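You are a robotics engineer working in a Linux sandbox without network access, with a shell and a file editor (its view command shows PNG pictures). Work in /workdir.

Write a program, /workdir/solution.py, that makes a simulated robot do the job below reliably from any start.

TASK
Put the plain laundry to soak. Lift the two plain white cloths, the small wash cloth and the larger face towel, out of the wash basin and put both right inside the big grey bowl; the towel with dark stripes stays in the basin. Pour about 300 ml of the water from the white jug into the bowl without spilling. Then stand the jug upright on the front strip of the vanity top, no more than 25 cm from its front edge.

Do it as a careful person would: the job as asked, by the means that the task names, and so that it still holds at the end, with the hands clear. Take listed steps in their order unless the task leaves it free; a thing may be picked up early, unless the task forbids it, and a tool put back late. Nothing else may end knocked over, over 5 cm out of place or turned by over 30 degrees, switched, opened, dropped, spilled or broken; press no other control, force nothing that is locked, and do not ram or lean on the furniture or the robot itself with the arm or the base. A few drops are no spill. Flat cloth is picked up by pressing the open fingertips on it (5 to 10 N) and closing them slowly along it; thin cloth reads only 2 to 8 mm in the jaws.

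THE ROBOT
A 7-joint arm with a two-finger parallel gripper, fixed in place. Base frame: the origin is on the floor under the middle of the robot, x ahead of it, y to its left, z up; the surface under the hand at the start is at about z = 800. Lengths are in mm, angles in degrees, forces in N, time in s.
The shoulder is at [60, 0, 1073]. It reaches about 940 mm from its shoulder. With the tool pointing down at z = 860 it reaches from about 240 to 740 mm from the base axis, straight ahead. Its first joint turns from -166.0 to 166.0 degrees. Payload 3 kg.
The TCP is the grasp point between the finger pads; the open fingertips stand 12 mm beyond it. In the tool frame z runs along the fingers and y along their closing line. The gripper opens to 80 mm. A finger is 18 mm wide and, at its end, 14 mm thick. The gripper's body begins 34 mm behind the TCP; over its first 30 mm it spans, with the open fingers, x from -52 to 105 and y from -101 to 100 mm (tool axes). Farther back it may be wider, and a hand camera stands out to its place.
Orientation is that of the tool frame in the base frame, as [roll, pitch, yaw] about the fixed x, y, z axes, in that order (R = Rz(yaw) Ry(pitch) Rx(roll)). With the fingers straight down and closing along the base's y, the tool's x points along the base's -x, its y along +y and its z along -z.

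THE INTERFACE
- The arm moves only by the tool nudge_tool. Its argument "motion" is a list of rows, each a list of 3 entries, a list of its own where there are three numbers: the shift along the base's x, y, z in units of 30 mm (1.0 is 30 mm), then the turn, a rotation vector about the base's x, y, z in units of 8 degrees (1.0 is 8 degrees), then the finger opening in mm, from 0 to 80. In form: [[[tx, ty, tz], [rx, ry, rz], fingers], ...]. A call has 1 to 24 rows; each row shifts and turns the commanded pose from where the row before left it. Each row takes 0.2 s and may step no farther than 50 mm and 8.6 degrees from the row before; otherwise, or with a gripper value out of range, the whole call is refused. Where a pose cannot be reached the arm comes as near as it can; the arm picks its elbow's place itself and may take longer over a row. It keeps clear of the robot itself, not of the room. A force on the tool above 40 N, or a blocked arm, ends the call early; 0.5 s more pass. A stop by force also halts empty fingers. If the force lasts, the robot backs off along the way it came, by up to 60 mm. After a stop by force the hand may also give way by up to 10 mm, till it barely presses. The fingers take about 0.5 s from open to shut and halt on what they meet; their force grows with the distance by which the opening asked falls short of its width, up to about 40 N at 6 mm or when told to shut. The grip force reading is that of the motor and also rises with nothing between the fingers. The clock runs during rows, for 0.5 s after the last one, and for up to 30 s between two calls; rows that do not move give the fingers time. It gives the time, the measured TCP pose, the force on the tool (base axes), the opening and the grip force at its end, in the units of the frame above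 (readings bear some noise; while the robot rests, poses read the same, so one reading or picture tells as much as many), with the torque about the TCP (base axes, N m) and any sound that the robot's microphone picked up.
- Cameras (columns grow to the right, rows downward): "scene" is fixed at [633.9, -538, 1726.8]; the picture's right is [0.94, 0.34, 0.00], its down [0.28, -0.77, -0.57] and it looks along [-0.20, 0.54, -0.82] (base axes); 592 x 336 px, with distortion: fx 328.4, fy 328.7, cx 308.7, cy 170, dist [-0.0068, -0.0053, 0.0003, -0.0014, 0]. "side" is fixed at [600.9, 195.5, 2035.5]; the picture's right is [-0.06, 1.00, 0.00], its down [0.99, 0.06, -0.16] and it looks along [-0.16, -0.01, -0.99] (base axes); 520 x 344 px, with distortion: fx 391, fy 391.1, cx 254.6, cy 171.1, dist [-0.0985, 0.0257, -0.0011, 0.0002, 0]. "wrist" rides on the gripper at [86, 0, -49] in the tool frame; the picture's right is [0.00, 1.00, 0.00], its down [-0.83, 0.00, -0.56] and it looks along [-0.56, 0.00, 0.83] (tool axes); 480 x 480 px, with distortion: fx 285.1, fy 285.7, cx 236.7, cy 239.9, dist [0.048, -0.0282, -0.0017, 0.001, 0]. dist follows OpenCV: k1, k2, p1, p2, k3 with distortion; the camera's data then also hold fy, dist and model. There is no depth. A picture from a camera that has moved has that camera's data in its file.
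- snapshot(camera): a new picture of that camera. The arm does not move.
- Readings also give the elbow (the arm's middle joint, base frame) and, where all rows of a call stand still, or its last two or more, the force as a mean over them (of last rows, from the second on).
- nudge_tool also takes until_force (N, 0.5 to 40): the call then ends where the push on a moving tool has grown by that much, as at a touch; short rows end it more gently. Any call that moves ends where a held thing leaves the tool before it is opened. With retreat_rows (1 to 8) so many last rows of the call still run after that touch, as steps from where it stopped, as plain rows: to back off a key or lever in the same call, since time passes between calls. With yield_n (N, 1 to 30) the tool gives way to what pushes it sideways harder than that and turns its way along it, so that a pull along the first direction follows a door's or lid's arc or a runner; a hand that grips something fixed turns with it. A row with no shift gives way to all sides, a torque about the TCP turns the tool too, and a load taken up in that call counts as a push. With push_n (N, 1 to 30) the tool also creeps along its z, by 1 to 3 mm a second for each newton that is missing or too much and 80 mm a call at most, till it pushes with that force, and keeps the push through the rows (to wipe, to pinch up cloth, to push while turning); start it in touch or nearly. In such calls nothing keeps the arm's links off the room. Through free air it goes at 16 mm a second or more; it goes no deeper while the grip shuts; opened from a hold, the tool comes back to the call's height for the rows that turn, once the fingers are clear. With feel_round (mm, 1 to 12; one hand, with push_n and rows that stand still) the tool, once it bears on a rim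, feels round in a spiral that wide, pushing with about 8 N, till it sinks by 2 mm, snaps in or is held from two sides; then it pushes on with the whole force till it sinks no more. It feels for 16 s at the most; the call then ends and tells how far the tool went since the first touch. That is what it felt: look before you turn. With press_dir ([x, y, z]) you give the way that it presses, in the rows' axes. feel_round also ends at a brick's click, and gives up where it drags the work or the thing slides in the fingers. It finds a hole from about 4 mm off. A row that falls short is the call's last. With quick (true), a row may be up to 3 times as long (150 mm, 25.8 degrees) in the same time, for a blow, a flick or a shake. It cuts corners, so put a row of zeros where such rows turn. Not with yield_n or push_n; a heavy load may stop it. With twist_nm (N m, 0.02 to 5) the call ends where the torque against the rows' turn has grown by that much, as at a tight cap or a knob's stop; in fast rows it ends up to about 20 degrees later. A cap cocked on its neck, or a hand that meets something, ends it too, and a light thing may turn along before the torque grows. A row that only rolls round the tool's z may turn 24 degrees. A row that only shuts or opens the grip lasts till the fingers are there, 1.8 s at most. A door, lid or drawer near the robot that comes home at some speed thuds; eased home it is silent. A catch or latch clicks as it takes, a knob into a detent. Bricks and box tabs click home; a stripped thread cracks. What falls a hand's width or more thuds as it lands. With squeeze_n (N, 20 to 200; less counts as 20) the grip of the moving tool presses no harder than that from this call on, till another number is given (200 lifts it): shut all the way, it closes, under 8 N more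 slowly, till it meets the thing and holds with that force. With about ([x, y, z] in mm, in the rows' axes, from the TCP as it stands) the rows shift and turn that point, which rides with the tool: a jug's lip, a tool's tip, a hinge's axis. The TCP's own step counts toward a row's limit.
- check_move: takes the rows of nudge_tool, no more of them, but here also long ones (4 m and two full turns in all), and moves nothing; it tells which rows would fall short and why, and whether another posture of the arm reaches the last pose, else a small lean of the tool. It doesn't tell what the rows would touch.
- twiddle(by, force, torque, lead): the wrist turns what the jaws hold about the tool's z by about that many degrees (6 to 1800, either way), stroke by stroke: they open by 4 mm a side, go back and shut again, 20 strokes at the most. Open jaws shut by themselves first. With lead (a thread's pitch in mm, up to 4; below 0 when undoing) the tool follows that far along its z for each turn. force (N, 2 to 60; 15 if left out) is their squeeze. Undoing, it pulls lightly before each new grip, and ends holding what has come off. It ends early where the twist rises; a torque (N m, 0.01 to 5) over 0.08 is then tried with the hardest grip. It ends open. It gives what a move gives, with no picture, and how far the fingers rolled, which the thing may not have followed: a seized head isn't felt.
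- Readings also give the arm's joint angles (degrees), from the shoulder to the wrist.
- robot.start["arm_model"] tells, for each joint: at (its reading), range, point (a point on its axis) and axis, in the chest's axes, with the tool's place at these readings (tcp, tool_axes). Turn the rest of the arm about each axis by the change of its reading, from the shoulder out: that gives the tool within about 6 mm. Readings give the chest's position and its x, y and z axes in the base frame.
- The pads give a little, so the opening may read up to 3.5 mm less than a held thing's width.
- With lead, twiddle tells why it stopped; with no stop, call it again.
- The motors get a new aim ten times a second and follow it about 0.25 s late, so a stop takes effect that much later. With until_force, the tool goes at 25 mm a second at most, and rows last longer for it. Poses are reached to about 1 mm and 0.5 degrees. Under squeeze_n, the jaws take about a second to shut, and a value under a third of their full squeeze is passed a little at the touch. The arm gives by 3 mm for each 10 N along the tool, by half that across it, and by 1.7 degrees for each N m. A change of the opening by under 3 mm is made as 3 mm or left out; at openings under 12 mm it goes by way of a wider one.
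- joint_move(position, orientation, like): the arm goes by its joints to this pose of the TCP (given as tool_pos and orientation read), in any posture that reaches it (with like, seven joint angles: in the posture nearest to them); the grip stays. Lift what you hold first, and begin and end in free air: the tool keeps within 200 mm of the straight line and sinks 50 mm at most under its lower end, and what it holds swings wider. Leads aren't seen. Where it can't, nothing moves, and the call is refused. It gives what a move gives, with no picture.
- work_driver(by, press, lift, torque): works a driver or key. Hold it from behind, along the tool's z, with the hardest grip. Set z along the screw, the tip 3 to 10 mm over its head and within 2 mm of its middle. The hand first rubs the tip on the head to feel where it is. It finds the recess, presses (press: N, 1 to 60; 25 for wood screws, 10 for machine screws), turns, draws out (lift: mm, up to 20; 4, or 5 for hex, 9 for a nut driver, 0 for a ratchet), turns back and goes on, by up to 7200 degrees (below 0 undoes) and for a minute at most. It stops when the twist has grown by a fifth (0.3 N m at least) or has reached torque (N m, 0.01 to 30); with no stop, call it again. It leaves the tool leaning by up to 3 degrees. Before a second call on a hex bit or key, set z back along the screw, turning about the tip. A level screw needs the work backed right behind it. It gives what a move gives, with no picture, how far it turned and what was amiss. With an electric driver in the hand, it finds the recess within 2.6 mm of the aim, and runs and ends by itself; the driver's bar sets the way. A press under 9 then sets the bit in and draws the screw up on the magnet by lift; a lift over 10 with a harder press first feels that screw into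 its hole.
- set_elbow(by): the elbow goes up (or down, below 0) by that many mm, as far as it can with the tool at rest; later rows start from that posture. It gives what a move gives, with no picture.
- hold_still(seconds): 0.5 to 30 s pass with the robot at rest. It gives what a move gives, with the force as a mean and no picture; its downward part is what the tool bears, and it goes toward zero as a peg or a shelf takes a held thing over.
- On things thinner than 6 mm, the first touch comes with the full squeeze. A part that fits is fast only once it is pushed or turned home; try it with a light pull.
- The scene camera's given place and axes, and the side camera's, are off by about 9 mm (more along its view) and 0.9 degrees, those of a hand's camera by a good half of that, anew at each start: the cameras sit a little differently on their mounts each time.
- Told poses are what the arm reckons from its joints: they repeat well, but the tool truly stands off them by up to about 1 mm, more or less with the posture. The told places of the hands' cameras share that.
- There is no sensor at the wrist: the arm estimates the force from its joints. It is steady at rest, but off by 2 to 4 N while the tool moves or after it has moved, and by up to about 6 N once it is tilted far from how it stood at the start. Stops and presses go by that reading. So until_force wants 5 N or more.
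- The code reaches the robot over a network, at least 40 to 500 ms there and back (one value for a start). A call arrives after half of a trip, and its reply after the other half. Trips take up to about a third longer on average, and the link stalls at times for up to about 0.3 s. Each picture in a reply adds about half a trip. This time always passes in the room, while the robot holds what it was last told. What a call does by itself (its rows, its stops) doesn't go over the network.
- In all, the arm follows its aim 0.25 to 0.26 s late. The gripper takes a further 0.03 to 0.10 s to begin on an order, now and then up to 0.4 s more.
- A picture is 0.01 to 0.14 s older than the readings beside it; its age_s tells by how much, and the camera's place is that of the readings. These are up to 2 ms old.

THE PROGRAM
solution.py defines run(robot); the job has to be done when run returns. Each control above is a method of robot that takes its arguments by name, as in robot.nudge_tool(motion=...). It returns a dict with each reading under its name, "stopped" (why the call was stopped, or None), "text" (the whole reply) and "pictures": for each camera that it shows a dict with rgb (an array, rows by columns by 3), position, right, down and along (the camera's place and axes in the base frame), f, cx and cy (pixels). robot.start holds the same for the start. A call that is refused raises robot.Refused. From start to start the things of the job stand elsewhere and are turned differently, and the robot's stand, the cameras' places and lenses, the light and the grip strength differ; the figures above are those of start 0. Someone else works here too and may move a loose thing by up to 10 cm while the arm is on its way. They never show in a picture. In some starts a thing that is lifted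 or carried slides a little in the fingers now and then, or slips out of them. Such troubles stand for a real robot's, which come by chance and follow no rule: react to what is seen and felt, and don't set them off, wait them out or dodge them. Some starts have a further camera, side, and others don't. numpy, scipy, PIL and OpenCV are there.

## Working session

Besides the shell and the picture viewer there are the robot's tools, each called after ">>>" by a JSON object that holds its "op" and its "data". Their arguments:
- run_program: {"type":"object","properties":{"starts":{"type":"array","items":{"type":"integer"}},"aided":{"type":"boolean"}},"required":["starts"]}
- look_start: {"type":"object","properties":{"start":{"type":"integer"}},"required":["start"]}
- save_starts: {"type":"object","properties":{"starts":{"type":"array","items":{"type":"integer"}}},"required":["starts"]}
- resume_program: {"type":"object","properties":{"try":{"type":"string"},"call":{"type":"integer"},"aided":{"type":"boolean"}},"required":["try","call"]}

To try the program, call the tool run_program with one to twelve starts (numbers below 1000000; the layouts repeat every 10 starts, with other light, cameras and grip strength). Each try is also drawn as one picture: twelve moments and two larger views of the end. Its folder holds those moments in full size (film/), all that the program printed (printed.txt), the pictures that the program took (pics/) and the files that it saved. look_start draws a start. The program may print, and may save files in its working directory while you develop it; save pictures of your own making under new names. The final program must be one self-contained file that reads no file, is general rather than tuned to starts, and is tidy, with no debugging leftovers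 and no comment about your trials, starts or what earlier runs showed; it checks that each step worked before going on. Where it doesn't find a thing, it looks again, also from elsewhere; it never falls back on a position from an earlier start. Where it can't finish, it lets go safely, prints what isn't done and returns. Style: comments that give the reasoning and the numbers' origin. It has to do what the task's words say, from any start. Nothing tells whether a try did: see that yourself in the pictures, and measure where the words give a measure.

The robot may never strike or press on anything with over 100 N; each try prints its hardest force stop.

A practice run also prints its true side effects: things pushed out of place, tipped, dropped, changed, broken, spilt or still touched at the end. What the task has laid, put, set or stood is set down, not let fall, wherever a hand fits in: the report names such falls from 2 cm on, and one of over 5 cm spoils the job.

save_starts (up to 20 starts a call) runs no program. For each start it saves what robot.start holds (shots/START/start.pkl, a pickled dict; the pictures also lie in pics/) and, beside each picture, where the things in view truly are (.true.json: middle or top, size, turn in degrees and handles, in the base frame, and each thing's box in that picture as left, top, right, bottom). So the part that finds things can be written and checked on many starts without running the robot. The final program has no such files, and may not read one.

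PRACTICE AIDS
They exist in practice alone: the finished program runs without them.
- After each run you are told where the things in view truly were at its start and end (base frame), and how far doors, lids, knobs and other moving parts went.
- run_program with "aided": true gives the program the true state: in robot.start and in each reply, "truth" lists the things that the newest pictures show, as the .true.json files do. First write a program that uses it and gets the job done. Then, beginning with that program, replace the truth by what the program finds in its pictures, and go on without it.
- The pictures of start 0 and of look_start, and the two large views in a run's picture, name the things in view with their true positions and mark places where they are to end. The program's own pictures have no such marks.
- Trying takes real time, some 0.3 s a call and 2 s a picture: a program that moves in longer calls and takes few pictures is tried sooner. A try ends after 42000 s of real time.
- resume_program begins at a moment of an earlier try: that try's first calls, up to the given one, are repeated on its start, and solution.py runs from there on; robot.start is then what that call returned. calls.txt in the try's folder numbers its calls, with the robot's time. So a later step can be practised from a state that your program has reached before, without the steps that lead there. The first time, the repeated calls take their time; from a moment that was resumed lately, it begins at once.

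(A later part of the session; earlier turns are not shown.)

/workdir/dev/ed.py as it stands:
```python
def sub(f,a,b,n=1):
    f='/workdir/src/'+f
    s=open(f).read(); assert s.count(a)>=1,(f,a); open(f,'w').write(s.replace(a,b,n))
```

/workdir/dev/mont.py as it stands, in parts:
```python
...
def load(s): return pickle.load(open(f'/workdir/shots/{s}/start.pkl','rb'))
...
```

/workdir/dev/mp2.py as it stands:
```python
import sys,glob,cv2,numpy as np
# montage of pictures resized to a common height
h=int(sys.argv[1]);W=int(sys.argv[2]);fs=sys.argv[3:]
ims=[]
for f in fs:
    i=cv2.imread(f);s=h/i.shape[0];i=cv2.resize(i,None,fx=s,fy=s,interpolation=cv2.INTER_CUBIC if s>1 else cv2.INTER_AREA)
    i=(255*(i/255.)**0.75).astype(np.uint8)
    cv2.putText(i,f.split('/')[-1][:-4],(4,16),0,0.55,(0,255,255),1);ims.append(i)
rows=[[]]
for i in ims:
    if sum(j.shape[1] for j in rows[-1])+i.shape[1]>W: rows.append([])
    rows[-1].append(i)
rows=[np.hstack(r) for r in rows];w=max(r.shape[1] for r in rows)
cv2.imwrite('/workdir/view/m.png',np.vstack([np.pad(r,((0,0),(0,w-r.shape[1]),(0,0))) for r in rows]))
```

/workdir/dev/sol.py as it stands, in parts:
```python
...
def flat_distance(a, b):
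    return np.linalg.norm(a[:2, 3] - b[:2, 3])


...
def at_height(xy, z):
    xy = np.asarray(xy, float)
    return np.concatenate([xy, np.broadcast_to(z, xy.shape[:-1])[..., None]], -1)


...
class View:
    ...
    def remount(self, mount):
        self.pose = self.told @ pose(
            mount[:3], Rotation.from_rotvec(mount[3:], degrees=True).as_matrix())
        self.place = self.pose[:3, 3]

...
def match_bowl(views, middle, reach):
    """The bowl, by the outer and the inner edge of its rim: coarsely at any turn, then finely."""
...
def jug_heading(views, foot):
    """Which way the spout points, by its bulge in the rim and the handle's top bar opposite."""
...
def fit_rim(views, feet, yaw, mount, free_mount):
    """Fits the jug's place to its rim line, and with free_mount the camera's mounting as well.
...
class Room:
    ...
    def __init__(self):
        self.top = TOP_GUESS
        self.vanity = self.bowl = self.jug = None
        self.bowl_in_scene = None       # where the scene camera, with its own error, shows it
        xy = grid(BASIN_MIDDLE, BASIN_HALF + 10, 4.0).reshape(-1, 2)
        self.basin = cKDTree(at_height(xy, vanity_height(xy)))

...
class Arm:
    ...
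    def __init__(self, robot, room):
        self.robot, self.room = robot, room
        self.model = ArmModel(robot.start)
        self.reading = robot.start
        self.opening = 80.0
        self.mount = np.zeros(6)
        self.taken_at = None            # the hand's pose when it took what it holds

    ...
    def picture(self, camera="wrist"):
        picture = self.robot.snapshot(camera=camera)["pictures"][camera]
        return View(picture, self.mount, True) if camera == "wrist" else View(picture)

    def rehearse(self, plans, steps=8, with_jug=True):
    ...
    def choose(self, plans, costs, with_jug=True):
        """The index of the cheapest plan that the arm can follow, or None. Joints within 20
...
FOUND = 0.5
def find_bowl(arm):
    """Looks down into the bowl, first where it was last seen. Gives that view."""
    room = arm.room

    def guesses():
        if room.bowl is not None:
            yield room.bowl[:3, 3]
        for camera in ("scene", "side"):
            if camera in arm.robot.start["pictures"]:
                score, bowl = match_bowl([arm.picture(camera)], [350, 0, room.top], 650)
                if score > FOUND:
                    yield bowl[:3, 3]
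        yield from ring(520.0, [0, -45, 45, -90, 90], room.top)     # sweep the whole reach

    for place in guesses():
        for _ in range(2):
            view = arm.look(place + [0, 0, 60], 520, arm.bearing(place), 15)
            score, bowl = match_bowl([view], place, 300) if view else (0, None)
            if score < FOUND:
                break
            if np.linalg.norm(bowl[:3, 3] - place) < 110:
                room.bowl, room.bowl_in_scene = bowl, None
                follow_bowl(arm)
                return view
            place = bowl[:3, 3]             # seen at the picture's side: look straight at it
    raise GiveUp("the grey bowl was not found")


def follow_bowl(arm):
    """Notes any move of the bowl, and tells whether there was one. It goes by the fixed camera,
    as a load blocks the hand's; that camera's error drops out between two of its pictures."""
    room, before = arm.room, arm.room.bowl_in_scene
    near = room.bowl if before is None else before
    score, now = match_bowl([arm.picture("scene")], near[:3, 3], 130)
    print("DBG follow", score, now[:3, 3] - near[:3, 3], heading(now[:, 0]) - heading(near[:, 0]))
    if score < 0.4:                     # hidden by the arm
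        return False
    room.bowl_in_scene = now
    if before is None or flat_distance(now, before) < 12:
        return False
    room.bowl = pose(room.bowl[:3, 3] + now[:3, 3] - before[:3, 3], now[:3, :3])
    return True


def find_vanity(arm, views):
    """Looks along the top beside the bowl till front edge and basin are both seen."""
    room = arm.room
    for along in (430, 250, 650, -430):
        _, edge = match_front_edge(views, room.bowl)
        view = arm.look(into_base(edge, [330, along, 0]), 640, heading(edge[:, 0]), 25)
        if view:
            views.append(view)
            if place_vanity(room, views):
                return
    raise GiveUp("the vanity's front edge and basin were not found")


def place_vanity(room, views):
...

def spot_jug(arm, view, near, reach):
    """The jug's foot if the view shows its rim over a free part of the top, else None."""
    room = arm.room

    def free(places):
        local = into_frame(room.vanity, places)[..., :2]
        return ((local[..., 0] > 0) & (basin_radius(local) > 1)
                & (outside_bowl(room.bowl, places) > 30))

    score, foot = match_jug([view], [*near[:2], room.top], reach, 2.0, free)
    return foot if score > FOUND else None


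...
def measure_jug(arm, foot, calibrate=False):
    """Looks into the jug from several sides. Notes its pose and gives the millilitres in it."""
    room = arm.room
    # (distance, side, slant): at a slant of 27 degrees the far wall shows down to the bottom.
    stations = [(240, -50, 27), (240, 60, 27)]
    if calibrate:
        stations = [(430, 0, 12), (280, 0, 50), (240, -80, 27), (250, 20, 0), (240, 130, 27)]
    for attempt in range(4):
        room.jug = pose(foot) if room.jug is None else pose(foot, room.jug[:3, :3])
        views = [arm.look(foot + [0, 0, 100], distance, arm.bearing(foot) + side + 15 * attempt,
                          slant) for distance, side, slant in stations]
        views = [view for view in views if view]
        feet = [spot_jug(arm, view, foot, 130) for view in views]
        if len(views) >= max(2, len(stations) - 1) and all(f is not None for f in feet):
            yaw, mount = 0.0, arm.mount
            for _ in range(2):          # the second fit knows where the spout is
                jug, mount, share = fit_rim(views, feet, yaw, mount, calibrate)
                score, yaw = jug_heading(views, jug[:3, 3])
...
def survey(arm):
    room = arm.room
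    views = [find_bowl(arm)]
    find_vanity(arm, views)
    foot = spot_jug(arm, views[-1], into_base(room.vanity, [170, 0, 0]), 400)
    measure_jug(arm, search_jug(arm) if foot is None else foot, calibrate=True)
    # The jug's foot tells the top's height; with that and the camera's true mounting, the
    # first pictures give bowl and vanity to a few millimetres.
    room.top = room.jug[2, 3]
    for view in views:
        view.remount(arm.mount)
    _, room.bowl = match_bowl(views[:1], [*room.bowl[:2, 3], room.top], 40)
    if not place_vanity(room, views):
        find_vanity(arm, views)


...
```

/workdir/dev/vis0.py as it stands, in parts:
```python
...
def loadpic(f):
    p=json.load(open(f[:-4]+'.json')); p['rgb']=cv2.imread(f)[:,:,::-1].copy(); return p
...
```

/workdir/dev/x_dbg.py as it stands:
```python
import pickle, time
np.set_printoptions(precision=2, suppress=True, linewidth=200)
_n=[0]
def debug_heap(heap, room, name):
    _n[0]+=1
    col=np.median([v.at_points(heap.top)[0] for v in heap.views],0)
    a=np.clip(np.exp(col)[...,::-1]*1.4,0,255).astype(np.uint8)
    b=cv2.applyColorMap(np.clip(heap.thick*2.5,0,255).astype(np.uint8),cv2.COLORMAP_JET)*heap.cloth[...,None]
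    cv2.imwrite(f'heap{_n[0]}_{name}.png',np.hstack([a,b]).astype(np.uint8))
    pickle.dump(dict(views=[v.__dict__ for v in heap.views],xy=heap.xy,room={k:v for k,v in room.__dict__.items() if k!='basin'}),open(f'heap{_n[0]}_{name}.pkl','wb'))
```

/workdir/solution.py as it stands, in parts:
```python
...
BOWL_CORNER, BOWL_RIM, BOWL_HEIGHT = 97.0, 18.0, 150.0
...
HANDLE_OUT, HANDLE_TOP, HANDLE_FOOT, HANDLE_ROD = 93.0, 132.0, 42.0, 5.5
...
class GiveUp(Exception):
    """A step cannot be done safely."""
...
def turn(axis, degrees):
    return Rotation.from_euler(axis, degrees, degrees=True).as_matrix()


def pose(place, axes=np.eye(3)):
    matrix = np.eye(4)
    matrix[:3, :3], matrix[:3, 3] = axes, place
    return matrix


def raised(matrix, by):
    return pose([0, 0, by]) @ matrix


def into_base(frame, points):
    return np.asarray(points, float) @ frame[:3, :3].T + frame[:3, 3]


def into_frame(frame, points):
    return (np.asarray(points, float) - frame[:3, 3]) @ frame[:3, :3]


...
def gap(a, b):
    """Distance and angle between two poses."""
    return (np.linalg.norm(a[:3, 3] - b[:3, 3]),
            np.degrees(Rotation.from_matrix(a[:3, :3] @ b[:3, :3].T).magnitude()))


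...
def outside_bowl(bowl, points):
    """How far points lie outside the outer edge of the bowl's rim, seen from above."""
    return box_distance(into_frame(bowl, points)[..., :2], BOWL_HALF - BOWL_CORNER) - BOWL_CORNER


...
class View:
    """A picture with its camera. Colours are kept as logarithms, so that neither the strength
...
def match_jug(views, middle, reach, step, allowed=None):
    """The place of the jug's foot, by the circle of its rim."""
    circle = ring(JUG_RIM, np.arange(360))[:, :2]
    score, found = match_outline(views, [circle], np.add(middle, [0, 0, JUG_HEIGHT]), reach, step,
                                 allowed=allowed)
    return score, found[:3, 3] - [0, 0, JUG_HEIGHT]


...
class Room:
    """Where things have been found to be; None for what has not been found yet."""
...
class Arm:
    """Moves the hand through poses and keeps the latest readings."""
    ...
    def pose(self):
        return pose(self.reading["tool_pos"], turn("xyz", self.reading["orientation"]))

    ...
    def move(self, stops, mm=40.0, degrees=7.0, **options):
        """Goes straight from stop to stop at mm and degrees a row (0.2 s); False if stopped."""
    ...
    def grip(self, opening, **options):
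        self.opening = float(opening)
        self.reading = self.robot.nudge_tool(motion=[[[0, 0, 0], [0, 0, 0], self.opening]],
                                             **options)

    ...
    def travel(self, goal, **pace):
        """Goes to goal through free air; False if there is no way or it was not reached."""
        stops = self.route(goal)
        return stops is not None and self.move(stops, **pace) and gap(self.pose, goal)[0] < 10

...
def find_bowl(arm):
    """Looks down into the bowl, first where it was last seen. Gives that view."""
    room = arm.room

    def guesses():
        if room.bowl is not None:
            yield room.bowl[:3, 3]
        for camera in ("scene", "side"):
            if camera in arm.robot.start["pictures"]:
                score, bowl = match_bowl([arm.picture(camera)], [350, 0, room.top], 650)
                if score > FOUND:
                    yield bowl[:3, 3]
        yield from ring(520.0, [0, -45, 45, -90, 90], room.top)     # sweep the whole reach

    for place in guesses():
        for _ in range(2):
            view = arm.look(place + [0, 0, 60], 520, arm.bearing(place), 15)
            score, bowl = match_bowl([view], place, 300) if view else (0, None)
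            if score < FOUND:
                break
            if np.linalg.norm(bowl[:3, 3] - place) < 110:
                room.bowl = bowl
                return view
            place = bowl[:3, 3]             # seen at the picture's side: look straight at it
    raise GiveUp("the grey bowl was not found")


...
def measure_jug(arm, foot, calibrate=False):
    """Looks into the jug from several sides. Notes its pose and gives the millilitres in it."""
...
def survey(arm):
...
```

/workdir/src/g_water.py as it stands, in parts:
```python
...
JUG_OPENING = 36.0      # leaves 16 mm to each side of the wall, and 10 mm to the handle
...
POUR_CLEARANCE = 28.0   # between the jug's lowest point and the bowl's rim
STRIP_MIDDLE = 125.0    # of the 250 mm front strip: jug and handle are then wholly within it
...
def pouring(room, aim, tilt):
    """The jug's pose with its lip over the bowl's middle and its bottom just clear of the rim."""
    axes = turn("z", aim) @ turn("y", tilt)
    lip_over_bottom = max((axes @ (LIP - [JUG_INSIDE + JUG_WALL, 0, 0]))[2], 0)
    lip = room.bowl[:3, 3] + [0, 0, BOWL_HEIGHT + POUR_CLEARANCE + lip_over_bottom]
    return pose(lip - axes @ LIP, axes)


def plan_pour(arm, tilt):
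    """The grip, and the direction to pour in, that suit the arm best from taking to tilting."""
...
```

```bash
cd /workdir && cat >> src/g_water.py <<'E'
def set_jug_down(arm, stand):
    """Lowers the hand to the pose stand till the top bears the jug, lets go and draws back."""
    if arm.holding:
        arm.move([raised(stand, 22)], mm=22)        # it cannot have slid down by more than this
        arm.move([raised(stand, -8)], until_force=7)
    arm.grip(JUG_OPENING)
    arm.move([raised(stand, 90)], mm=20)
    arm.opening = 80.0


def stand_jug(arm, hold):
    """Stands the jug in the middle of the front strip, abreast of where it was taken."""
    room = arm.room
    was = into_frame(room.vanity, room.jug[:3, 3])[1]
    level = BOWL_HEIGHT + POUR_CLEARANCE
    jugs, costs = [], []
    for shift, spin in product(range(-120, 241, 40), range(-90, 91, 30)):
        foot = into_base(room.vanity, [STRIP_MIDDLE, was + shift, 0])
        if outside_bowl(room.bowl, foot) > HANDLE_OUT + 40:
            jugs.append(pose(foot, turn("z", spin) @ room.jug[:3, :3]))
            costs.append(abs(shift) / 20 + abs(spin) / 15)
    best = arm.choose([[raised(jug, by) @ hold for by in (level, 0, 90)] for jug in jugs], costs,
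                      with_jug=False)
    if best is None or not arm.move([raised(jugs[best], level) @ hold], mm=25, degrees=5):
        raise GiveUp("the jug could not be brought to the front strip")
    room.jug = jugs[best]
    set_jug_down(arm, room.jug @ hold)


E
cat > dev/x_jug.py <<'E'
def run(robot):
    room = Room(); arm = Arm(robot, room)
    t=time.time(); log=[]
    def snap(tag):
        p=robot.snapshot(camera='wrist')['pictures']['wrist']
        log.append(dict(tag=tag,pic=p,tool=arm.pose,jug=room.jug,hold=hold,mount=arm.mount)); print(tag,arm.reading['time'],arm.width,arm.reading['wrist_force'],arm.reading['ft_torque'])
        pickle.dump(log,open('jug.pkl','wb'))
        return View(p,arm.mount,True)
    survey(arm)
    for attempt in range(3):
        ml=measure_jug(arm,room.jug[:3,3]); print('ml',ml)
        hold,aim=plan_pour(arm,75); grip=room.jug@hold
        assert arm.travel(raised(grip,130))
        v=snap('hover'); sc,foot=match_jug([v],room.jug[:3,3],130,2.0); print('hover',sc,foot-room.jug[:3,3])
        if np.linalg.norm(foot-room.jug[:3,3])<6: break
    arm.opening=JUG_OPENING
    arm.move([raised(grip,42)],mm=25); snap('near')
    arm.move([grip],until_force=7); snap('astride')
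    arm.grip(0); snap('gripped')
    arm.move([raised(grip,20)],mm=7); snap('lifted')
    arm.move([raised(grip,178)],mm=25); snap('high')
    arm.move([pouring(room,aim,0)@hold],mm=25,degrees=5); snap('over'); follow_bowl(arm)
    stand_jug(arm,hold)
    j=room.jug.copy(); ml=measure_jug(arm,room.jug[:3,3]); print('ml',ml,gap(j,room.jug),into_frame(room.vanity,room.jug[:3,3]))
    print('done',arm.reading['time'],time.time()-t)
E
cat > dev/x_quiet.py <<'E'
import builtins
def print(*a,**k):
    with open('log.txt','a') as f: builtins.print(*a,file=f)
    if not str(a[0]).startswith(('DBG','hover','near','astride','gripped','lifted','high','over','ml')): builtins.print(*a,**k)
E
cat src/*.py dev/x_dbg.py dev/x_quiet.py dev/x_jug.py > solution.py
```

```text
(no output)
```

>>> {"op": "run_program", "data": {"starts": [4,10,11,12,13,14,15,16,17,18,19,27]}}

```text
start 4: the program ran to its end; ended at 94 s after 45 calls; force stops 0; side effects: none; picture: runs/007_start4/film.png
truly, at the start (base frame, mm): small wash cloth middle [781.0, 55.0, 707.0], its own corners [[742.0, -47.0, 750.0], [818.0, 0.0, 714.0], [779.0, 165.0, 686.0], [814.0, 166.0, 685.0]], 26% lying open; soaking bowl middle [433.0, -228.0, 866.0], turned -95.0 degrees; white face towel middle [774.0, 104.0, 713.0], its own corners [[885.0, 146.0, 748.0], [789.0, 172.0, 697.0], [636.0, 94.0, 710.0], [656.0, 154.0, 702.0]], 21% lying open; white jug middle [392.0, 117.0, 864.0], turned -6.0 degrees; dryer plug middle [644.0, 595.0, 1243.0], turned -5.0 degrees
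truly, at the end (base frame, mm): small wash cloth middle [781.0, 55.0, 707.0], its own corners [[742.0, -47.0, 750.0], [818.0, 0.0, 714.0], [779.0, 165.0, 686.0], [814.0, 166.0, 685.0]], 26% lying open; soaking bowl middle [433.0, -228.0, 866.0], turned -95.0 degrees; white face towel middle [774.0, 104.0, 713.0], its own corners [[885.0, 146.0, 748.0], [789.0, 172.0, 697.0], [636.0, 94.0, 710.0], [656.0, 154.0, 702.0]], 21% lying open; white jug middle [425.0, 115.0, 864.0], turned -6.0 degrees; front strip of the vanity top top [403.0, 25.0, 791.0], turned -95.0 degrees
done 93.1 143.36715650558472

start 10: the program ran to its end; ended at 94 s after 45 calls; force stops 0; side effects: none; picture: runs/007_start10/film.png
truly, at the start (base frame, mm): small wash cloth middle [757.0, 257.0, 721.0], its own corners [[728.0, 151.0, 764.0], [799.0, 206.0, 728.0], [744.0, 366.0, 700.0], [779.0, 371.0, 698.0]], 26% lying open; soaking bowl middle [438.0, -58.0, 880.0], turned -89.0 degrees; white face towel middle [745.0, 305.0, 727.0], its own corners [[851.0, 358.0, 762.0], [753.0, 374.0, 711.0], [608.0, 283.0, 724.0], [623.0, 344.0, 716.0]], 21% lying open; white jug middle [416.0, 364.0, 877.0], turned -131.0 degrees; front strip of the vanity top top [383.0, 191.0, 805.0], turned -89.0 degrees
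truly, at the end (base frame, mm): small wash cloth middle [757.0, 257.0, 721.0], its own corners [[728.0, 151.0, 764.0], [799.0, 206.0, 728.0], [744.0, 366.0, 700.0], [779.0, 371.0, 698.0]], 26% lying open; soaking bowl middle [438.0, -58.0, 880.0], turned -89.0 degrees; white face towel middle [745.0, 305.0, 727.0], its own corners [[851.0, 358.0, 762.0], [753.0, 374.0, 711.0], [608.0, 283.0, 724.0], [623.0, 344.0, 716.0]], 21% lying open; white jug middle [361.0, 361.0, 877.0], turned -129.0 degrees; front strip of the vanity top top [383.0, 191.0, 805.0], turned -89.0 degrees
done 93.1 146.7502121925354

start 11: the program ran to its end; ended at 76 s after 45 calls; force stops 0; side effects: none; picture: runs/007_start11/film.png
truly, at the start (base frame, mm): small wash cloth middle [675.0, -417.0, 715.0], its own corners [[582.0, -475.0, 758.0], [671.0, -484.0, 722.0], [739.0, -328.0, 694.0], [768.0, -349.0, 692.0]], 26% lying open; soaking bowl middle [227.0, -433.0, 874.0], turned -132.0 degrees; white face towel middle [699.0, -374.0, 721.0], its own corners [[813.0, -407.0, 756.0], [752.0, -329.0, 705.0], [583.0, -298.0, 718.0], [635.0, -263.0, 710.0]], 21% lying open; white jug middle [380.0, -174.0, 871.0], turned -106.0 degrees; front strip of the vanity top top [355.0, -213.0, 799.0], turned -132.0 degrees
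truly, at the end (base frame, mm): small wash cloth middle [675.0, -417.0, 715.0], its own corners [[582.0, -475.0, 758.0], [671.0, -484.0, 722.0], [739.0, -328.0, 694.0], [768.0, -349.0, 692.0]], 26% lying open; soaking bowl middle [227.0, -433.0, 874.0], turned -132.0 degrees; white face towel middle [699.0, -374.0, 721.0], its own corners [[813.0, -407.0, 756.0], [752.0, -329.0, 705.0], [583.0, -298.0, 718.0], [635.0, -263.0, 710.0]], 21% lying open; white jug middle [414.0, -151.0, 871.0], turned -106.0 degrees; front strip of the vanity top top [355.0, -213.0, 799.0], turned -132.0 degrees
done 75.8 129.7491810321808

start 12: the program ran to its end; ended at 69 s after 45 calls; force stops 0; side effects: none; picture: runs/007_start12/film.png
truly, at the start (base frame, mm): small wash cloth middle [852.0, 84.0, 724.0], its own corners [[814.0, -19.0, 767.0], [890.0, 29.0, 732.0], [849.0, 194.0, 704.0], [884.0, 195.0, 702.0]], 26% lying open; soaking bowl middle [507.0, -203.0, 884.0], turned -94.0 degrees; white face towel middle [845.0, 133.0, 731.0], its own corners [[955.0, 176.0, 766.0], [859.0, 201.0, 715.0], [707.0, 122.0, 728.0], [726.0, 182.0, 720.0]], 21% lying open; white jug middle [527.0, 242.0, 881.0], turned 90.0 degrees; front strip of the vanity top top [475.0, 50.0, 809.0], turned -94.0 degrees
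truly, at the end (base frame, mm): small wash cloth middle [852.0, 84.0, 724.0], its own corners [[814.0, -19.0, 767.0], [890.0, 29.0, 732.0], [849.0, 194.0, 704.0], [884.0, 195.0, 702.0]], 26% lying open; soaking bowl middle [507.0, -203.0, 884.0], turned -94.0 degrees; white face towel middle [845.0, 133.0, 731.0], its own corners [[955.0, 176.0, 766.0], [859.0, 201.0, 715.0], [707.0, 122.0, 728.0], [726.0, 182.0, 720.0]], 21% lying open; white jug middle [481.0, 247.0, 881.0], turned 88.0 degrees; front strip of the vanity top top [475.0, 50.0, 809.0], turned -94.0 degrees
truly, parts that move: dryer switch slides from 0 (shut) to 12 (open) mm: -0 at the start, -0 to -0 on the way, -0 at the end
done 69.1 121.6287157535553

start 13: the program ran to its end; ended at 73 s after 45 calls; force stops 0; side effects: none; picture: runs/007_start13/film.png
truly, at the start (base frame, mm): small wash cloth middle [781.0, 85.0, 718.0], its own corners [[754.0, -21.0, 761.0], [825.0, 35.0, 725.0], [767.0, 194.0, 697.0], [802.0, 200.0, 696.0]], 26% lying open; soaking bowl middle [468.0, -235.0, 877.0], turned -88.0 degrees; white face towel middle [770.0, 134.0, 725.0], its own corners [[874.0, 188.0, 759.0], [776.0, 202.0, 708.0], [633.0, 109.0, 722.0], [646.0, 170.0, 714.0]], 21% lying open; white jug middle [361.0, 165.0, 875.0], turned 91.0 degrees; front strip of the vanity top top [409.0, 14.0, 802.0], turned -88.0 degrees
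truly, at the end (base frame, mm): small wash cloth middle [781.0, 85.0, 718.0], its own corners [[754.0, -21.0, 761.0], [825.0, 35.0, 725.0], [767.0, 194.0, 697.0], [802.0, 200.0, 696.0]], 26% lying open; soaking bowl middle [468.0, -235.0, 877.0], turned -88.0 degrees; white face towel middle [770.0, 134.0, 725.0], its own corners [[874.0, 188.0, 759.0], [776.0, 202.0, 708.0], [633.0, 109.0, 722.0], [646.0, 170.0, 714.0]], 21% lying open; white jug middle [395.0, 168.0, 875.0], turned 91.0 degrees; front strip of the vanity top top [409.0, 14.0, 802.0], turned -88.0 degrees
done 72.5 123.79341721534729

start 14: the program ran to its end; ended at 96 s after 57 calls; force stops 0; side effects: none; picture: runs/007_start14/film.png
truly, at the start (base frame, mm): small wash cloth middle [781.0, 55.0, 725.0], its own corners [[742.0, -48.0, 768.0], [818.0, 0.0, 732.0], [779.0, 165.0, 704.0], [814.0, 166.0, 703.0]], 26% lying open; soaking bowl middle [433.0, -228.0, 884.0], turned -95.0 degrees; white face towel middle [775.0, 104.0, 731.0], its own corners [[885.0, 146.0, 766.0], [789.0, 172.0, 715.0], [636.0, 94.0, 728.0], [656.0, 154.0, 721.0]], 21% lying open; white jug middle [392.0, 117.0, 882.0], turned -6.0 degrees; front strip of the vanity top top [403.0, 25.0, 809.0], turned -95.0 degrees; patterned pull-over jacket middle [861.0, 12.0, 1401.0], its own corners (two of the hem, then the upper outer ends) [[872.0, 242.0, 1074.0], [827.0, -226.0, 1074.0], [825.0, -242.0, 1650.0], [907.0, 257.0, 1645.0]], the middle of its top edge [867.0, 11.0, 1776.0], 12% lying open
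truly, at the end (base frame, mm): small wash cloth middle [781.0, 55.0, 725.0], its own corners [[742.0, -48.0, 768.0], [818.0, 0.0, 732.0], [779.0, 165.0, 704.0], [814.0, 166.0, 703.0]], 26% lying open; soaking bowl middle [433.0, -228.0, 884.0], turned -95.0 degrees; white face towel middle [775.0, 104.0, 731.0], its own corners [[885.0, 146.0, 766.0], [789.0, 172.0, 715.0], [636.0, 94.0, 728.0], [656.0, 154.0, 721.0]], 21% lying open; white jug middle [425.0, 114.0, 882.0], turned -6.0 degrees; front strip of the vanity top top [403.0, 25.0, 809.0], turned -95.0 degrees
done 95.4 150.16542291641235

start 15: the program ran to its end; ended at 86 s after 45 calls; force stops 0; side effects: none; picture: runs/007_start15/film.png
truly, at the start (base frame, mm): small wash cloth middle [448.0, 698.0, 724.0], its own corners [[512.0, 609.0, 767.0], [514.0, 699.0, 731.0], [355.0, 757.0, 703.0], [374.0, 788.0, 702.0]], 26% lying open; soaking bowl middle [492.0, 252.0, 883.0], turned -38.0 degrees; white face towel middle [403.0, 720.0, 731.0], its own corners [[429.0, 835.0, 765.0], [355.0, 770.0, 714.0], [335.0, 599.0, 728.0], [296.0, 649.0, 720.0]], 21% lying open; white jug middle [209.0, 384.0, 881.0], turned 18.0 degrees
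truly, at the end (base frame, mm): small wash cloth middle [448.0, 698.0, 724.0], its own corners [[512.0, 609.0, 767.0], [514.0, 699.0, 731.0], [355.0, 757.0, 703.0], [374.0, 788.0, 702.0]], 26% lying open; soaking bowl middle [492.0, 252.0, 883.0], turned -38.0 degrees; white face towel middle [403.0, 720.0, 731.0], its own corners [[429.0, 835.0, 765.0], [355.0, 770.0, 714.0], [335.0, 599.0, 728.0], [296.0, 649.0, 720.0]], 21% lying open; white jug middle [228.0, 408.0, 881.0], turned 17.0 degrees; front strip of the vanity top top [264.0, 367.0, 808.0], turned -38.0 degrees
truly, parts that move: body wash pump slides from 0 (shut) to 11 (open) mm: -0 at the start, -0 to -0 on the way, -0 at the end
done 85.1 139.57187581062317

start 16: the program crashed; ended at 91 s after 55 calls; force stops 0; side effects: none; picture: runs/007_start16/film.png
truly, at the start (base frame, mm): small wash cloth middle [605.0, 528.0, 725.0], its own corners [[651.0, 428.0, 768.0], [670.0, 516.0, 733.0], [526.0, 603.0, 705.0], [549.0, 629.0, 703.0]], 26% lying open; soaking bowl middle [563.0, 81.0, 885.0], turned -49.0 degrees; white face towel middle [566.0, 558.0, 732.0], its own corners [[613.0, 666.0, 767.0], [528.0, 615.0, 716.0], [475.0, 452.0, 729.0], [447.0, 509.0, 721.0]], 21% lying open; white jug middle [254.0, 463.0, 882.0], turned 83.0 degrees; front strip of the vanity top top [361.0, 238.0, 810.0], turned -49.0 degrees; dryer plug middle [124.0, 809.0, 1261.0], turned 41.0 degrees; hair dryer middle [256.0, 858.0, 1210.0], turned -49.0 degrees; dryer cord middle [262.0, 871.0, 1125.0]
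truly, at the end (base frame, mm): small wash cloth middle [605.0, 528.0, 725.0], its own corners [[651.0, 428.0, 768.0], [670.0, 516.0, 733.0], [526.0, 603.0, 705.0], [549.0, 629.0, 703.0]], 26% lying open; soaking bowl middle [563.0, 81.0, 885.0], turned -49.0 degrees; white face towel middle [566.0, 558.0, 732.0], its own corners [[613.0, 666.0, 767.0], [528.0, 615.0, 716.0], [475.0, 452.0, 729.0], [447.0, 509.0, 721.0]], 21% lying open; white jug middle [254.0, 463.0, 882.0], turned 83.0 degrees; front strip of the vanity top top [361.0, 238.0, 810.0], turned -49.0 degrees
truly, parts that move: tap lever turns from 0 (shut) to 25 (open) degrees: -0 at the start, -0 to -0 on the way, -0 at the end
Traceback (most recent call last):
  File "solution.py", line 1207, in run
    survey(arm)
    ~~~~~~^^^^^
  File "solution.py", line 943, in survey
    measure_jug(arm, search_jug(arm) if foot is None else foot, calibrate=True)
    ~~~~~~~~~~~^^^^^^^^^^^^^^^^^^^^^^^^^^^^^^^^^^^^^^^^^^^^^^^^^^^^^^^^^^^^^^^^
  File "solution.py", line 925, in measure_jug
    raise GiveUp("the jug and its water level could not be measured")
<run_path>.GiveUp: the jug and its water level could not be measured

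start 17: the program ran to its end; ended at 81 s after 45 calls; force stops 0; side effects: none; picture: runs/007_start17/film.png
truly, at the start (base frame, mm): small wash cloth middle [393.0, 704.0, 722.0], its own corners [[456.0, 614.0, 765.0], [460.0, 704.0, 730.0], [301.0, 763.0, 702.0], [320.0, 793.0, 700.0]], 26% lying open; soaking bowl middle [434.0, 257.0, 882.0], turned -39.0 degrees; white face towel middle [349.0, 726.0, 729.0], its own corners [[376.0, 841.0, 764.0], [301.0, 776.0, 713.0], [279.0, 606.0, 726.0], [241.0, 656.0, 718.0]], 21% lying open; white jug middle [160.0, 538.0, 879.0], turned 153.0 degrees; front strip of the vanity top top [207.0, 374.0, 807.0], turned -39.0 degrees
truly, at the end (base frame, mm): small wash cloth middle [393.0, 704.0, 722.0], its own corners [[456.0, 614.0, 765.0], [460.0, 704.0, 730.0], [301.0, 763.0, 702.0], [320.0, 793.0, 700.0]], 26% lying open; soaking bowl middle [434.0, 257.0, 882.0], turned -39.0 degrees; white face towel middle [349.0, 726.0, 729.0], its own corners [[376.0, 841.0, 764.0], [301.0, 776.0, 713.0], [279.0, 606.0, 726.0], [241.0, 656.0, 718.0]], 21% lying open; white jug middle [91.0, 455.0, 879.0], turned 144.0 degrees; front strip of the vanity top top [207.0, 374.0, 807.0], turned -39.0 degrees
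truly, parts that move: tap lever turns from 0 (shut) to 25 (open) degrees: -0 at the start, -0 to -0 on the way, -0 at the end; tap swivel turns from -45 (shut) to 45 (open) degrees: 31 at the start, 31 to 31 on the way, 31 at the end
done 80.5 133.93877172470093

start 18: the program ran to its end; ended at 76 s after 45 calls; force stops 0; side effects: none; picture: runs/007_start18/film.png
truly, at the start (base frame, mm): small wash cloth middle [759.0, 149.0, 716.0], its own corners [[728.0, 44.0, 759.0], [800.0, 96.0, 724.0], [749.0, 258.0, 696.0], [784.0, 262.0, 694.0]], 26% lying open; soaking bowl middle [433.0, -159.0, 876.0], turned -90.0 degrees; white face towel middle [749.0, 197.0, 723.0], its own corners [[856.0, 247.0, 758.0], [759.0, 266.0, 707.0], [612.0, 178.0, 720.0], [628.0, 239.0, 712.0]], 21% lying open; white jug middle [328.0, 252.0, 873.0], turned -28.0 degrees; patterned pull-over jacket middle [842.0, 112.0, 1393.0], its own corners (two of the hem, then the upper outer ends) [[837.0, 342.0, 1066.0], [825.0, -128.0, 1065.0], [824.0, -144.0, 1642.0], [870.0, 359.0, 1636.0]], the middle of its top edge [848.0, 111.0, 1767.0], 12% lying open
truly, at the end (base frame, mm): small wash cloth middle [759.0, 149.0, 716.0], its own corners [[728.0, 44.0, 759.0], [800.0, 96.0, 724.0], [749.0, 258.0, 696.0], [784.0, 262.0, 694.0]], 26% lying open; soaking bowl middle [433.0, -159.0, 876.0], turned -90.0 degrees; white face towel middle [749.0, 197.0, 723.0], its own corners [[856.0, 247.0, 758.0], [759.0, 266.0, 707.0], [612.0, 178.0, 720.0], [628.0, 239.0, 712.0]], 21% lying open; white jug middle [400.0, 251.0, 873.0], turned -28.0 degrees; front strip of the vanity top top [385.0, 92.0, 801.0], turned -90.0 degrees
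truly, parts that move: body wash pump slides from 0 (shut) to 11 (open) mm: -0 at the start, -0 to -0 on the way, -0 at the end
done 75.6 126.53019762039185

start 19: the program ran to its end; ended at 73 s after 45 calls; force stops 0; side effects: none; picture: runs/007_start19/film.png
truly, at the start (base frame, mm): small wash cloth middle [564.0, -539.0, 711.0], its own corners [[463.0, -583.0, 754.0], [551.0, -604.0, 719.0], [641.0, -461.0, 691.0], [667.0, -485.0, 689.0]], 26% lying open; soaking bowl middle [118.0, -489.0, 871.0], turned -140.0 degrees; white face towel middle [595.0, -500.0, 718.0], its own corners [[702.0, -550.0, 753.0], [653.0, -463.0, 702.0], [491.0, -408.0, 715.0], [548.0, -381.0, 707.0]], 21% lying open; white jug middle [361.0, -190.0, 868.0], turned 31.0 degrees; front strip of the vanity top top [278.0, -290.0, 796.0], turned -140.0 degrees; patterned pull-over jacket middle [589.0, -626.0, 1388.0], its own corners (two of the hem, then the upper outer ends) [[761.0, -474.0, 1061.0], [396.0, -768.0, 1060.0], [382.0, -778.0, 1637.0], [796.0, -488.0, 1631.0]], the middle of its top edge [593.0, -632.0, 1762.0], 12% lying open
truly, at the end (base frame, mm): small wash cloth middle [564.0, -539.0, 711.0], its own corners [[463.0, -583.0, 754.0], [551.0, -604.0, 719.0], [641.0, -461.0, 691.0], [667.0, -485.0, 689.0]], 26% lying open; soaking bowl middle [118.0, -489.0, 871.0], turned -140.0 degrees; white face towel middle [595.0, -500.0, 718.0], its own corners [[702.0, -550.0, 753.0], [653.0, -463.0, 702.0], [491.0, -408.0, 715.0], [548.0, -381.0, 707.0]], 21% lying open; white jug middle [376.0, -206.0, 868.0], turned 27.0 degrees; front strip of the vanity top top [278.0, -290.0, 796.0], turned -140.0 degrees
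done 72.8 124.4471025466919

start 27: the program ran to its end; ended at 81 s after 45 calls; force stops 0; side effects: none; picture: runs/007_start27/film.png
truly, at the start (base frame, mm): small wash cloth middle [393.0, 704.0, 722.0], its own corners [[456.0, 614.0, 765.0], [460.0, 704.0, 730.0], [301.0, 763.0, 702.0], [320.0, 793.0, 700.0]], 26% lying open; soaking bowl middle [434.0, 257.0, 882.0], turned -39.0 degrees; white face towel middle [349.0, 726.0, 729.0], its own corners [[376.0, 841.0, 764.0], [301.0, 776.0, 713.0], [279.0, 606.0, 726.0], [241.0, 656.0, 718.0]], 21% lying open; white jug middle [160.0, 538.0, 879.0], turned 153.0 degrees; front strip of the vanity top top [207.0, 374.0, 807.0], turned -39.0 degrees; patterned pull-over jacket middle [474.0, 746.0, 1399.0], its own corners (two of the hem, then the upper outer ends) [[290.0, 884.0, 1072.0], [651.0, 585.0, 1071.0], [664.0, 574.0, 1648.0], [297.0, 921.0, 1642.0]], the middle of its top edge [478.0, 750.0, 1773.0], 12% lying open
truly, at the end (base frame, mm): small wash cloth middle [393.0, 704.0, 722.0], its own corners [[456.0, 614.0, 765.0], [460.0, 704.0, 730.0], [301.0, 763.0, 702.0], [320.0, 793.0, 700.0]], 26% lying open; soaking bowl middle [434.0, 257.0, 882.0], turned -39.0 degrees; white face towel middle [349.0, 726.0, 729.0], its own corners [[376.0, 841.0, 764.0], [301.0, 776.0, 713.0], [279.0, 606.0, 726.0], [241.0, 656.0, 718.0]], 21% lying open; white jug middle [91.0, 453.0, 879.0], turned 152.0 degrees; front strip of the vanity top top [207.0, 374.0, 807.0], turned -39.0 degrees
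truly, parts that move: tap lever turns from 0 (shut) to 25 (open) degrees: -0 at the start, -0 to -0 on the way, -0 at the end; tap swivel turns from -45 (shut) to 45 (open) degrees: 31 at the start, 31 to 31 on the way, 31 at the end
done 80.7 132.59919548034668
```

```bash
cd /workdir && ls runs/007_start16 | head -20; for s in 16 14; do grep "DBG jug\|stop" runs/007_start$s/log.txt | sed 's/np.float64//g' | cut -c1-190; done; echo; for d in runs/007_start*; do echo -n "${d#runs/007_start}: "; grep -h "^hover 0\|follow" $d/log.txt | sed 's/DBG //; s/  */ /g' | cut -c1-46 | paste -sd'|'; done; grep -h "DBG stop" runs/007_start*/log.txt | cut -c1-150 | head -5; cat runs/007_start17/log.txt | grep -v DBG
```

```text
calls.txt
film
film.png
log.txt
pics
printed.txt
solution.py
DBG jug [371.76 118.01 809.84] 174.0 [ 3.26  2.37  9.73 -0.24 -0.35 -0.99] share 0.6483516483516484 head 0.6847517322409764 [(55.0), (55.5)]
DBG jug [371.33 117.86 810.41] 175.0 [ 3.26  2.37  9.73 -0.24 -0.35 -0.99] share 0.6153846153846154 head 0.6329216610143985 [(54.5), (55.5)]
DBG stop 86.6 stopped in row 1: the force on the tool changed by as much as was asked; the commanded pose now lies on the row's line, as far along as the tool got
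DBG jug [404.98 115.77 810.12] 174.0 [ 3.26  2.37  9.73 -0.24 -0.35 -0.99] share 0.5054945054945055 head 0.5650935871325045 [(55.0), (55.0)]

10: follow 0.8813149 [10. 3. 0.] 0.0|hover 0.80592316 [0. 2. 0.]|follow 0.70293003 [3. 0. 0.] -2.0
11: follow 0.87092656 [15. 5. 0.] 0.0|hover 0.77179456 [0. 0. 0.]|follow 0.6283732 [ 0. -2. 0.] 0.0
12: follow 0.6909136 [-2. 46. 0.] 0.0|hover 0.7855517 [0. 0. 0.]|follow 0.587913 [ -2. -19. 0.] 0.0
13: follow 0.8395306 [-7. 15. 0.] -1.0|hover 0.80803245 [0. 0. 0.]|follow 0.7040604 [0. 0. 0.] 0.0
14: follow 0.7529697 [-20. -25. 0.] -3.0|hover 0.77879024 [-4. 0. 0.]|follow 0.6908854 [3. 0. 0.] -1.0
15: follow 0.743569 [-17. 6. 0.] 3.0|hover 0.7352822 [0. 2. 0.]|follow 0.5748685 [-13. -21. 0.] -2.0
16: follow 0.75346947 [ 0. -7. 0.] -2.0
17: follow 0.90092343 [ 2. -17. 0.] 1.0|hover 0.76004136 [ 0. -2. 0.]|follow 0.7577018 [0. 3. 0.] 0.0
18: follow 0.7373789 [10. 20. 0.] 1.42108547152020|hover 0.72083545 [0. 2. 0.]|follow 0.5827764 [ 2. -2. 0.] 0.0
19: follow 0.8463074 [ 3. -20. 0.] 0.0|hover 0.7438291 [0. 2. 0.]|follow 0.7635819 [0. 0. 0.] 0.9999999999999929
27: follow 0.8821986 [15. 8. 0.] 0.0|hover 0.7765773 [0. 0. 0.]|follow 0.7600664 [-3. 0. 0.] 1.0
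4: follow 0.8544274 [15. 10. 0.] 2.0|hover 0.7615148 [0. 2. 0.]|follow 0.77642024 [2. 5. 0.] -1.0
DBG stop 79.1 stopped in row 1: the force on the tool changed by as much as was asked; the commanded pose now lies on the row's line, as far along as 
DBG stop 65.9 stopped in row 1: the force on the tool changed by as much as was asked; the commanded pose now lies on the row's line, as far along as 
DBG stop 60.9 stopped in row 1: the force on the tool changed by as much as was asked; the commanded pose now lies on the row's line, as far along as 
DBG stop 64.0 stopped in row 1: the force on the tool changed by as much as was asked; the commanded pose now lies on the row's line, as far along as 
DBG stop 86.6 stopped in row 1: the force on the tool changed by as much as was asked; the commanded pose now lies on the row's line, as far along as 
ml 411.4256649503172
hover 48.1 79.9 [-0.2, 1.9, 0.5] [-0.1, -0.02, -0.16]
hover 0.76004136 [ 0. -2.  0.]
near 50.1 36.0 [0.0, -1.2, 2.9] [0.31, 0.02, 0.04]
astride 52.9 36.0 [0.8, 0.7, 1.5] [-0.13, 0.05, -0.02]
gripped 54.6 4.8 [1.5, -0.1, 3.5] [-0.1, -0.09, -0.03]
lifted 56.3 4.8 [1.2, 0.3, -5.2] [0.2, 0.15, -0.4]
high 58.9 4.1 [-0.9, -0.2, -3.3] [0.23, -0.02, -0.25]
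over 62.7 4.1 [-0.5, 1.7, -4.6] [0.03, 0.1, -0.18]
ml 409.3543816918108 (np.float64(3.463013940814593), np.float64(7.999999999999992)) [122.53 -74.33   0.24]
done 80.5 133.93877172470093
```

```bash
cd /workdir && python dev/mp2.py 250 1500 $(ls runs/007_start16/pics/*wrist.png | sed -n '3,8p') $(ls runs/007_start14/pics/*wrist.png | sed -n '3,8p'); head -22 runs/007_start16/calls.txt | paste -sd' '
```

```text
1 0.1 s snapshot 2 3.9 s nudge_tool 3 3.9 s snapshot 4 4.2 s snapshot 5 7.2 s nudge_tool 6 7.2 s snapshot 7 9.6 s nudge_tool 8 9.7 s snapshot 9 11.5 s nudge_tool 10 11.6 s snapshot 11 14.7 s nudge_tool 12 14.8 s snapshot 13 18.6 s nudge_tool 14 18.7 s snapshot 15 22.8 s nudge_tool 16 22.9 s snapshot 17 27.6 s nudge_tool 18 27.7 s snapshot 19 29.1 s nudge_tool 20 29.2 s snapshot 21 31.0 s nudge_tool 22 31.1 s snapshot
```

View /workdir/view/m.png

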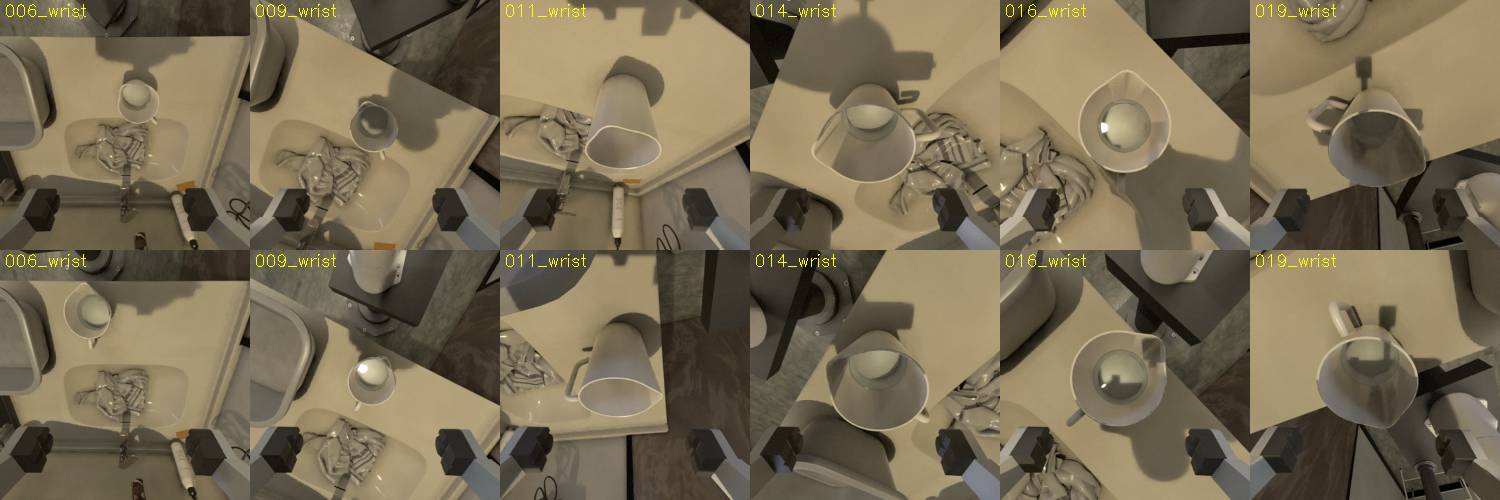

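```bash
cd /workdir && python - <<'E'
import sys; sys.path.insert(0,'dev')
from ed import sub
sub('e_survey.py','''def spot_jug(arm, view, near, reach):
    """The jug's foot if the view shows its rim over a free part of the top, else None."""
''','''def spot_jug(arm, view, near, reach):
    """The jug's foot if the view shows its rim over a free part of the top, else None.
    Till the camera is calibrated, its error and the top's add up to 25 mm in height."""
''')
sub('e_survey.py','''    score, foot = match_jug([view], [*near[:2], room.top], reach, 2.0, free)
''','''    score, foot = max((match_jug([view], [*near[:2], room.top + off], reach, 2.0, free)
                       for off in ([0] if arm.mount.any() else range(-24, 25, 8))),
                      key=lambda match: match[0])
    print("DBG spot", score, foot)
''')
sub('e_survey.py','''    for attempt in range(4):
        room.jug =''','''    for attempt in range(4):
        foot = at_height(foot[:2], room.top)
        room.jug =''')
# scene camera
sub('d_arm.py','''        self.bowl_in_scene = None       # where the scene camera, with its own error, shows it
''','')
sub('d_arm.py','''        self.mount = np.zeros(6)
''','''        self.mount, self.scene_mount = np.zeros(6), np.zeros(6)
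''')
sub('d_arm.py','''        return View(picture, self.mount, True) if camera == "wrist" else View(picture)
''','''        mounts = {"wrist": self.mount, "scene": self.scene_mount, "side": np.zeros(6)}
        return View(picture, mounts[camera], camera == "wrist")
''')
sub('e_survey.py','''                room.bowl, room.bowl_in_scene = bowl, None
                follow_bowl(arm)
''','''                room.bowl = bowl
''')
s=open('src/e_survey.py').read()
a=s.index('def follow_bowl'); b=s.index('def find_vanity')
s=s[:a]+'''def aim_scene_camera(arm, view):
    """Corrects the fixed camera's aim so that it shows the bowl where the hand camera found it."""
    bowl = arm.room.bowl[:3, 3]
    for _ in range(3):
        score, seen = match_bowl([view], bowl, 110)
        if score < FOUND:
            return
        rays = into_frame(view.pose, np.array([seen[:3, 3], bowl]) + [0, 0, BOWL_HEIGHT])
        arm.scene_mount[3:] += np.degrees(np.cross(*rays) / np.linalg.norm(rays, axis=1).prod())
        view.remount(arm.scene_mount)


def follow_bowl(arm):
    """Notes any move of the bowl, and tells whether there was one. It goes by the fixed camera,
    which is good to 10 mm, as a load blocks the view of the hand's."""
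    room = arm.room
    score, now = match_bowl([arm.picture("scene")], room.bowl[:3, 3], 130)
    print("DBG follow", score, now[:3, 3] - room.bowl[:3, 3])
    moved = score > 0.4 and flat_distance(now, room.bowl) > 15      # 0.4: the arm hides a part
    if moved:
        room.bowl = now
    return moved


'''+s[b:]
s=s.replace('''    views = [find_bowl(arm)]
''','''    views, overview = [find_bowl(arm)], arm.picture("scene")
''').replace('''        find_vanity(arm, views)

''','''        find_vanity(arm, views)
    aim_scene_camera(arm, overview)

''')
open('src/e_survey.py','w').write(s)
E
cat src/*.py dev/x_dbg.py > dev/sol.py
cat > dev/t5.py <<'E'
import sys,glob; sys.path.insert(0,'/workdir/dev')
import sol; from sol import *; from vis0 import loadpic
sc=[]
sol.print=lambda *a: sc.append(a[1]) if a[0]=='DBG spot' else (print(*a[1:],end=' ') if a[0]=='DBG follow' else None)
for d in sorted(glob.glob('/workdir/runs/007_start*')):
    class Rb: start=pickle.load(open('/workdir/shots/0/start.pkl','rb'))
    room=Room();arm=Arm(Rb,room);sc.clear()
    vs=[View(loadpic(f),on_hand=True) for f in sorted(glob.glob(d+'/pics/*wrist.png'))[1:8]]
    ss=[loadpic(f) for f in sorted(glob.glob(d+'/pics/*scene.png'))]
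    _,b=match_bowl([View(ss[1])],[350,0,800],650);_,room.bowl=match_bowl(vs[:1],b[:3,3],300);place_vanity(room,vs[:2])
    foot=spot_jug(arm,vs[1],into_base(room.vanity,[170,0,0]),400);views=vs[2:]
    feet=[spot_jug(arm,v,foot,130) for v in views];yaw,mount=0,np.zeros(6)
    for _ in range(2):
        jug,mount,share=fit_rim(views,feet,yaw,mount,True);score,yaw=jug_heading(views,jug[:3,3]);feet=[jug[:3,3]]*5
    print(d[-2:],np.array(sc),jug[:3,3],yaw,'%.2f'%share,mount,end=' ')
    room.top=jug[2,3];vs[0].remount(mount);_,room.bowl=match_bowl(vs[:1],[*room.bowl[:2,3],room.top],40)
    aim_scene_camera(arm,View(ss[2]));arm.picture=lambda c:View(ss[-1],arm.scene_mount);follow_bowl(arm);print()
E
python dev/t5.py | sed 's/  */ /g'
```

```text
10 [0.8 0.81 0.76 0.75 0.81 0.72] [428.6 379.23 804.96] 49.0 0.63 [-5.8 0.02 8.33 0.22 0.12 -0.33] 0.7011284 [0. 0. 0.] 
11 [0.86 0.82 0.86 0.79 0.78 0.74] [ 384.28 -153.93 799.35] 74.0 0.62 [ 3.39 -1.1 -0.24 0.01 -0.45 0.06] 0.65582 [ 0. -2. 0.] 
12 [0.84 0.81 0.87 0.76 0.79 0.68] [526.77 220.11 808.71] -90.0 0.55 [-3.97 1.33 1.25 -0.1 -0.12 -0.37] 0.7194234 [0. 0. 0.] 
13 [0.81 0.85 0.84 0.78 0.81 0.78] [361.55 143.75 801.7 ] -88.0 0.47 [-0.95 -2.66 3.5 -0.12 0.1 -0.6 ] 0.71888053 [0. 3. 0.] 
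14 [0.83 0.89 0.89 0.77 0.8 0.72] [371.65 118.16 810.74] 174.0 0.76 [ 2.79 2.99 8.57 -0.18 -0.19 -0.9 ] 0.6835438 [0. 0. 0.] 
15 [0.81 0.82 0.9 0.8 0.83 0.72] [190.28 377.83 808.99] -162.0 0.67 [ 0.81 3.58 -8.32 0.37 -0.04 -0.37] 0.6436889 [1. 0. 0.] 
16 [0.8 0.84 0.84 0.74 0.82 0.7 ] [252.75 442.42 809.97] -97.0 0.59 [ 2.16 -6.88 3. -0.07 0.02 0.5 ] 0.7468487 [0. 0. 0.] 
17 [0.78 0.77 0.91 0.75 0.81 0.82] [178.1 527.56 806.75] -27.0 0.48 [ 2.64 2.18 -5.87 -0.2 0.3 -0.46] 0.7557114 [0. 3. 0.] 
18 [0.78 0.81 0.9 0.79 0.8 0.69] [309.23 261.84 801.38] 152.0 0.71 [ 5.1 -0.73 -8.02 -0.26 -0.06 -0.49] 0.6801521 [ 2. -3. 0.] 
19 [0.77 0.83 0.85 0.76 0.76 0.77] [ 343.19 -200.62 795.95] -148.0 0.49 [ 3.31 2.51 7.55 0.23 -0.09 -0.46] 0.79572004 [3. 3. 0.] 
27 [0.78 0.76 0.92 0.77 0.83 0.83] [178.32 527.75 806.55] -27.0 0.43 [-0.66 2.64 -5.59 -0.64 0.68 -0.68] 0.7611241 [0. 0. 0.] 
t4 [0.75 0.86 0.83 0.78 0.84 0.75] [371.37 118.25 791.98] 175.0 0.55 [ 2.2 2.12 -9.41 0.22 0.21 -0.17] 0.7777264 [0. 2. 0.] 
```

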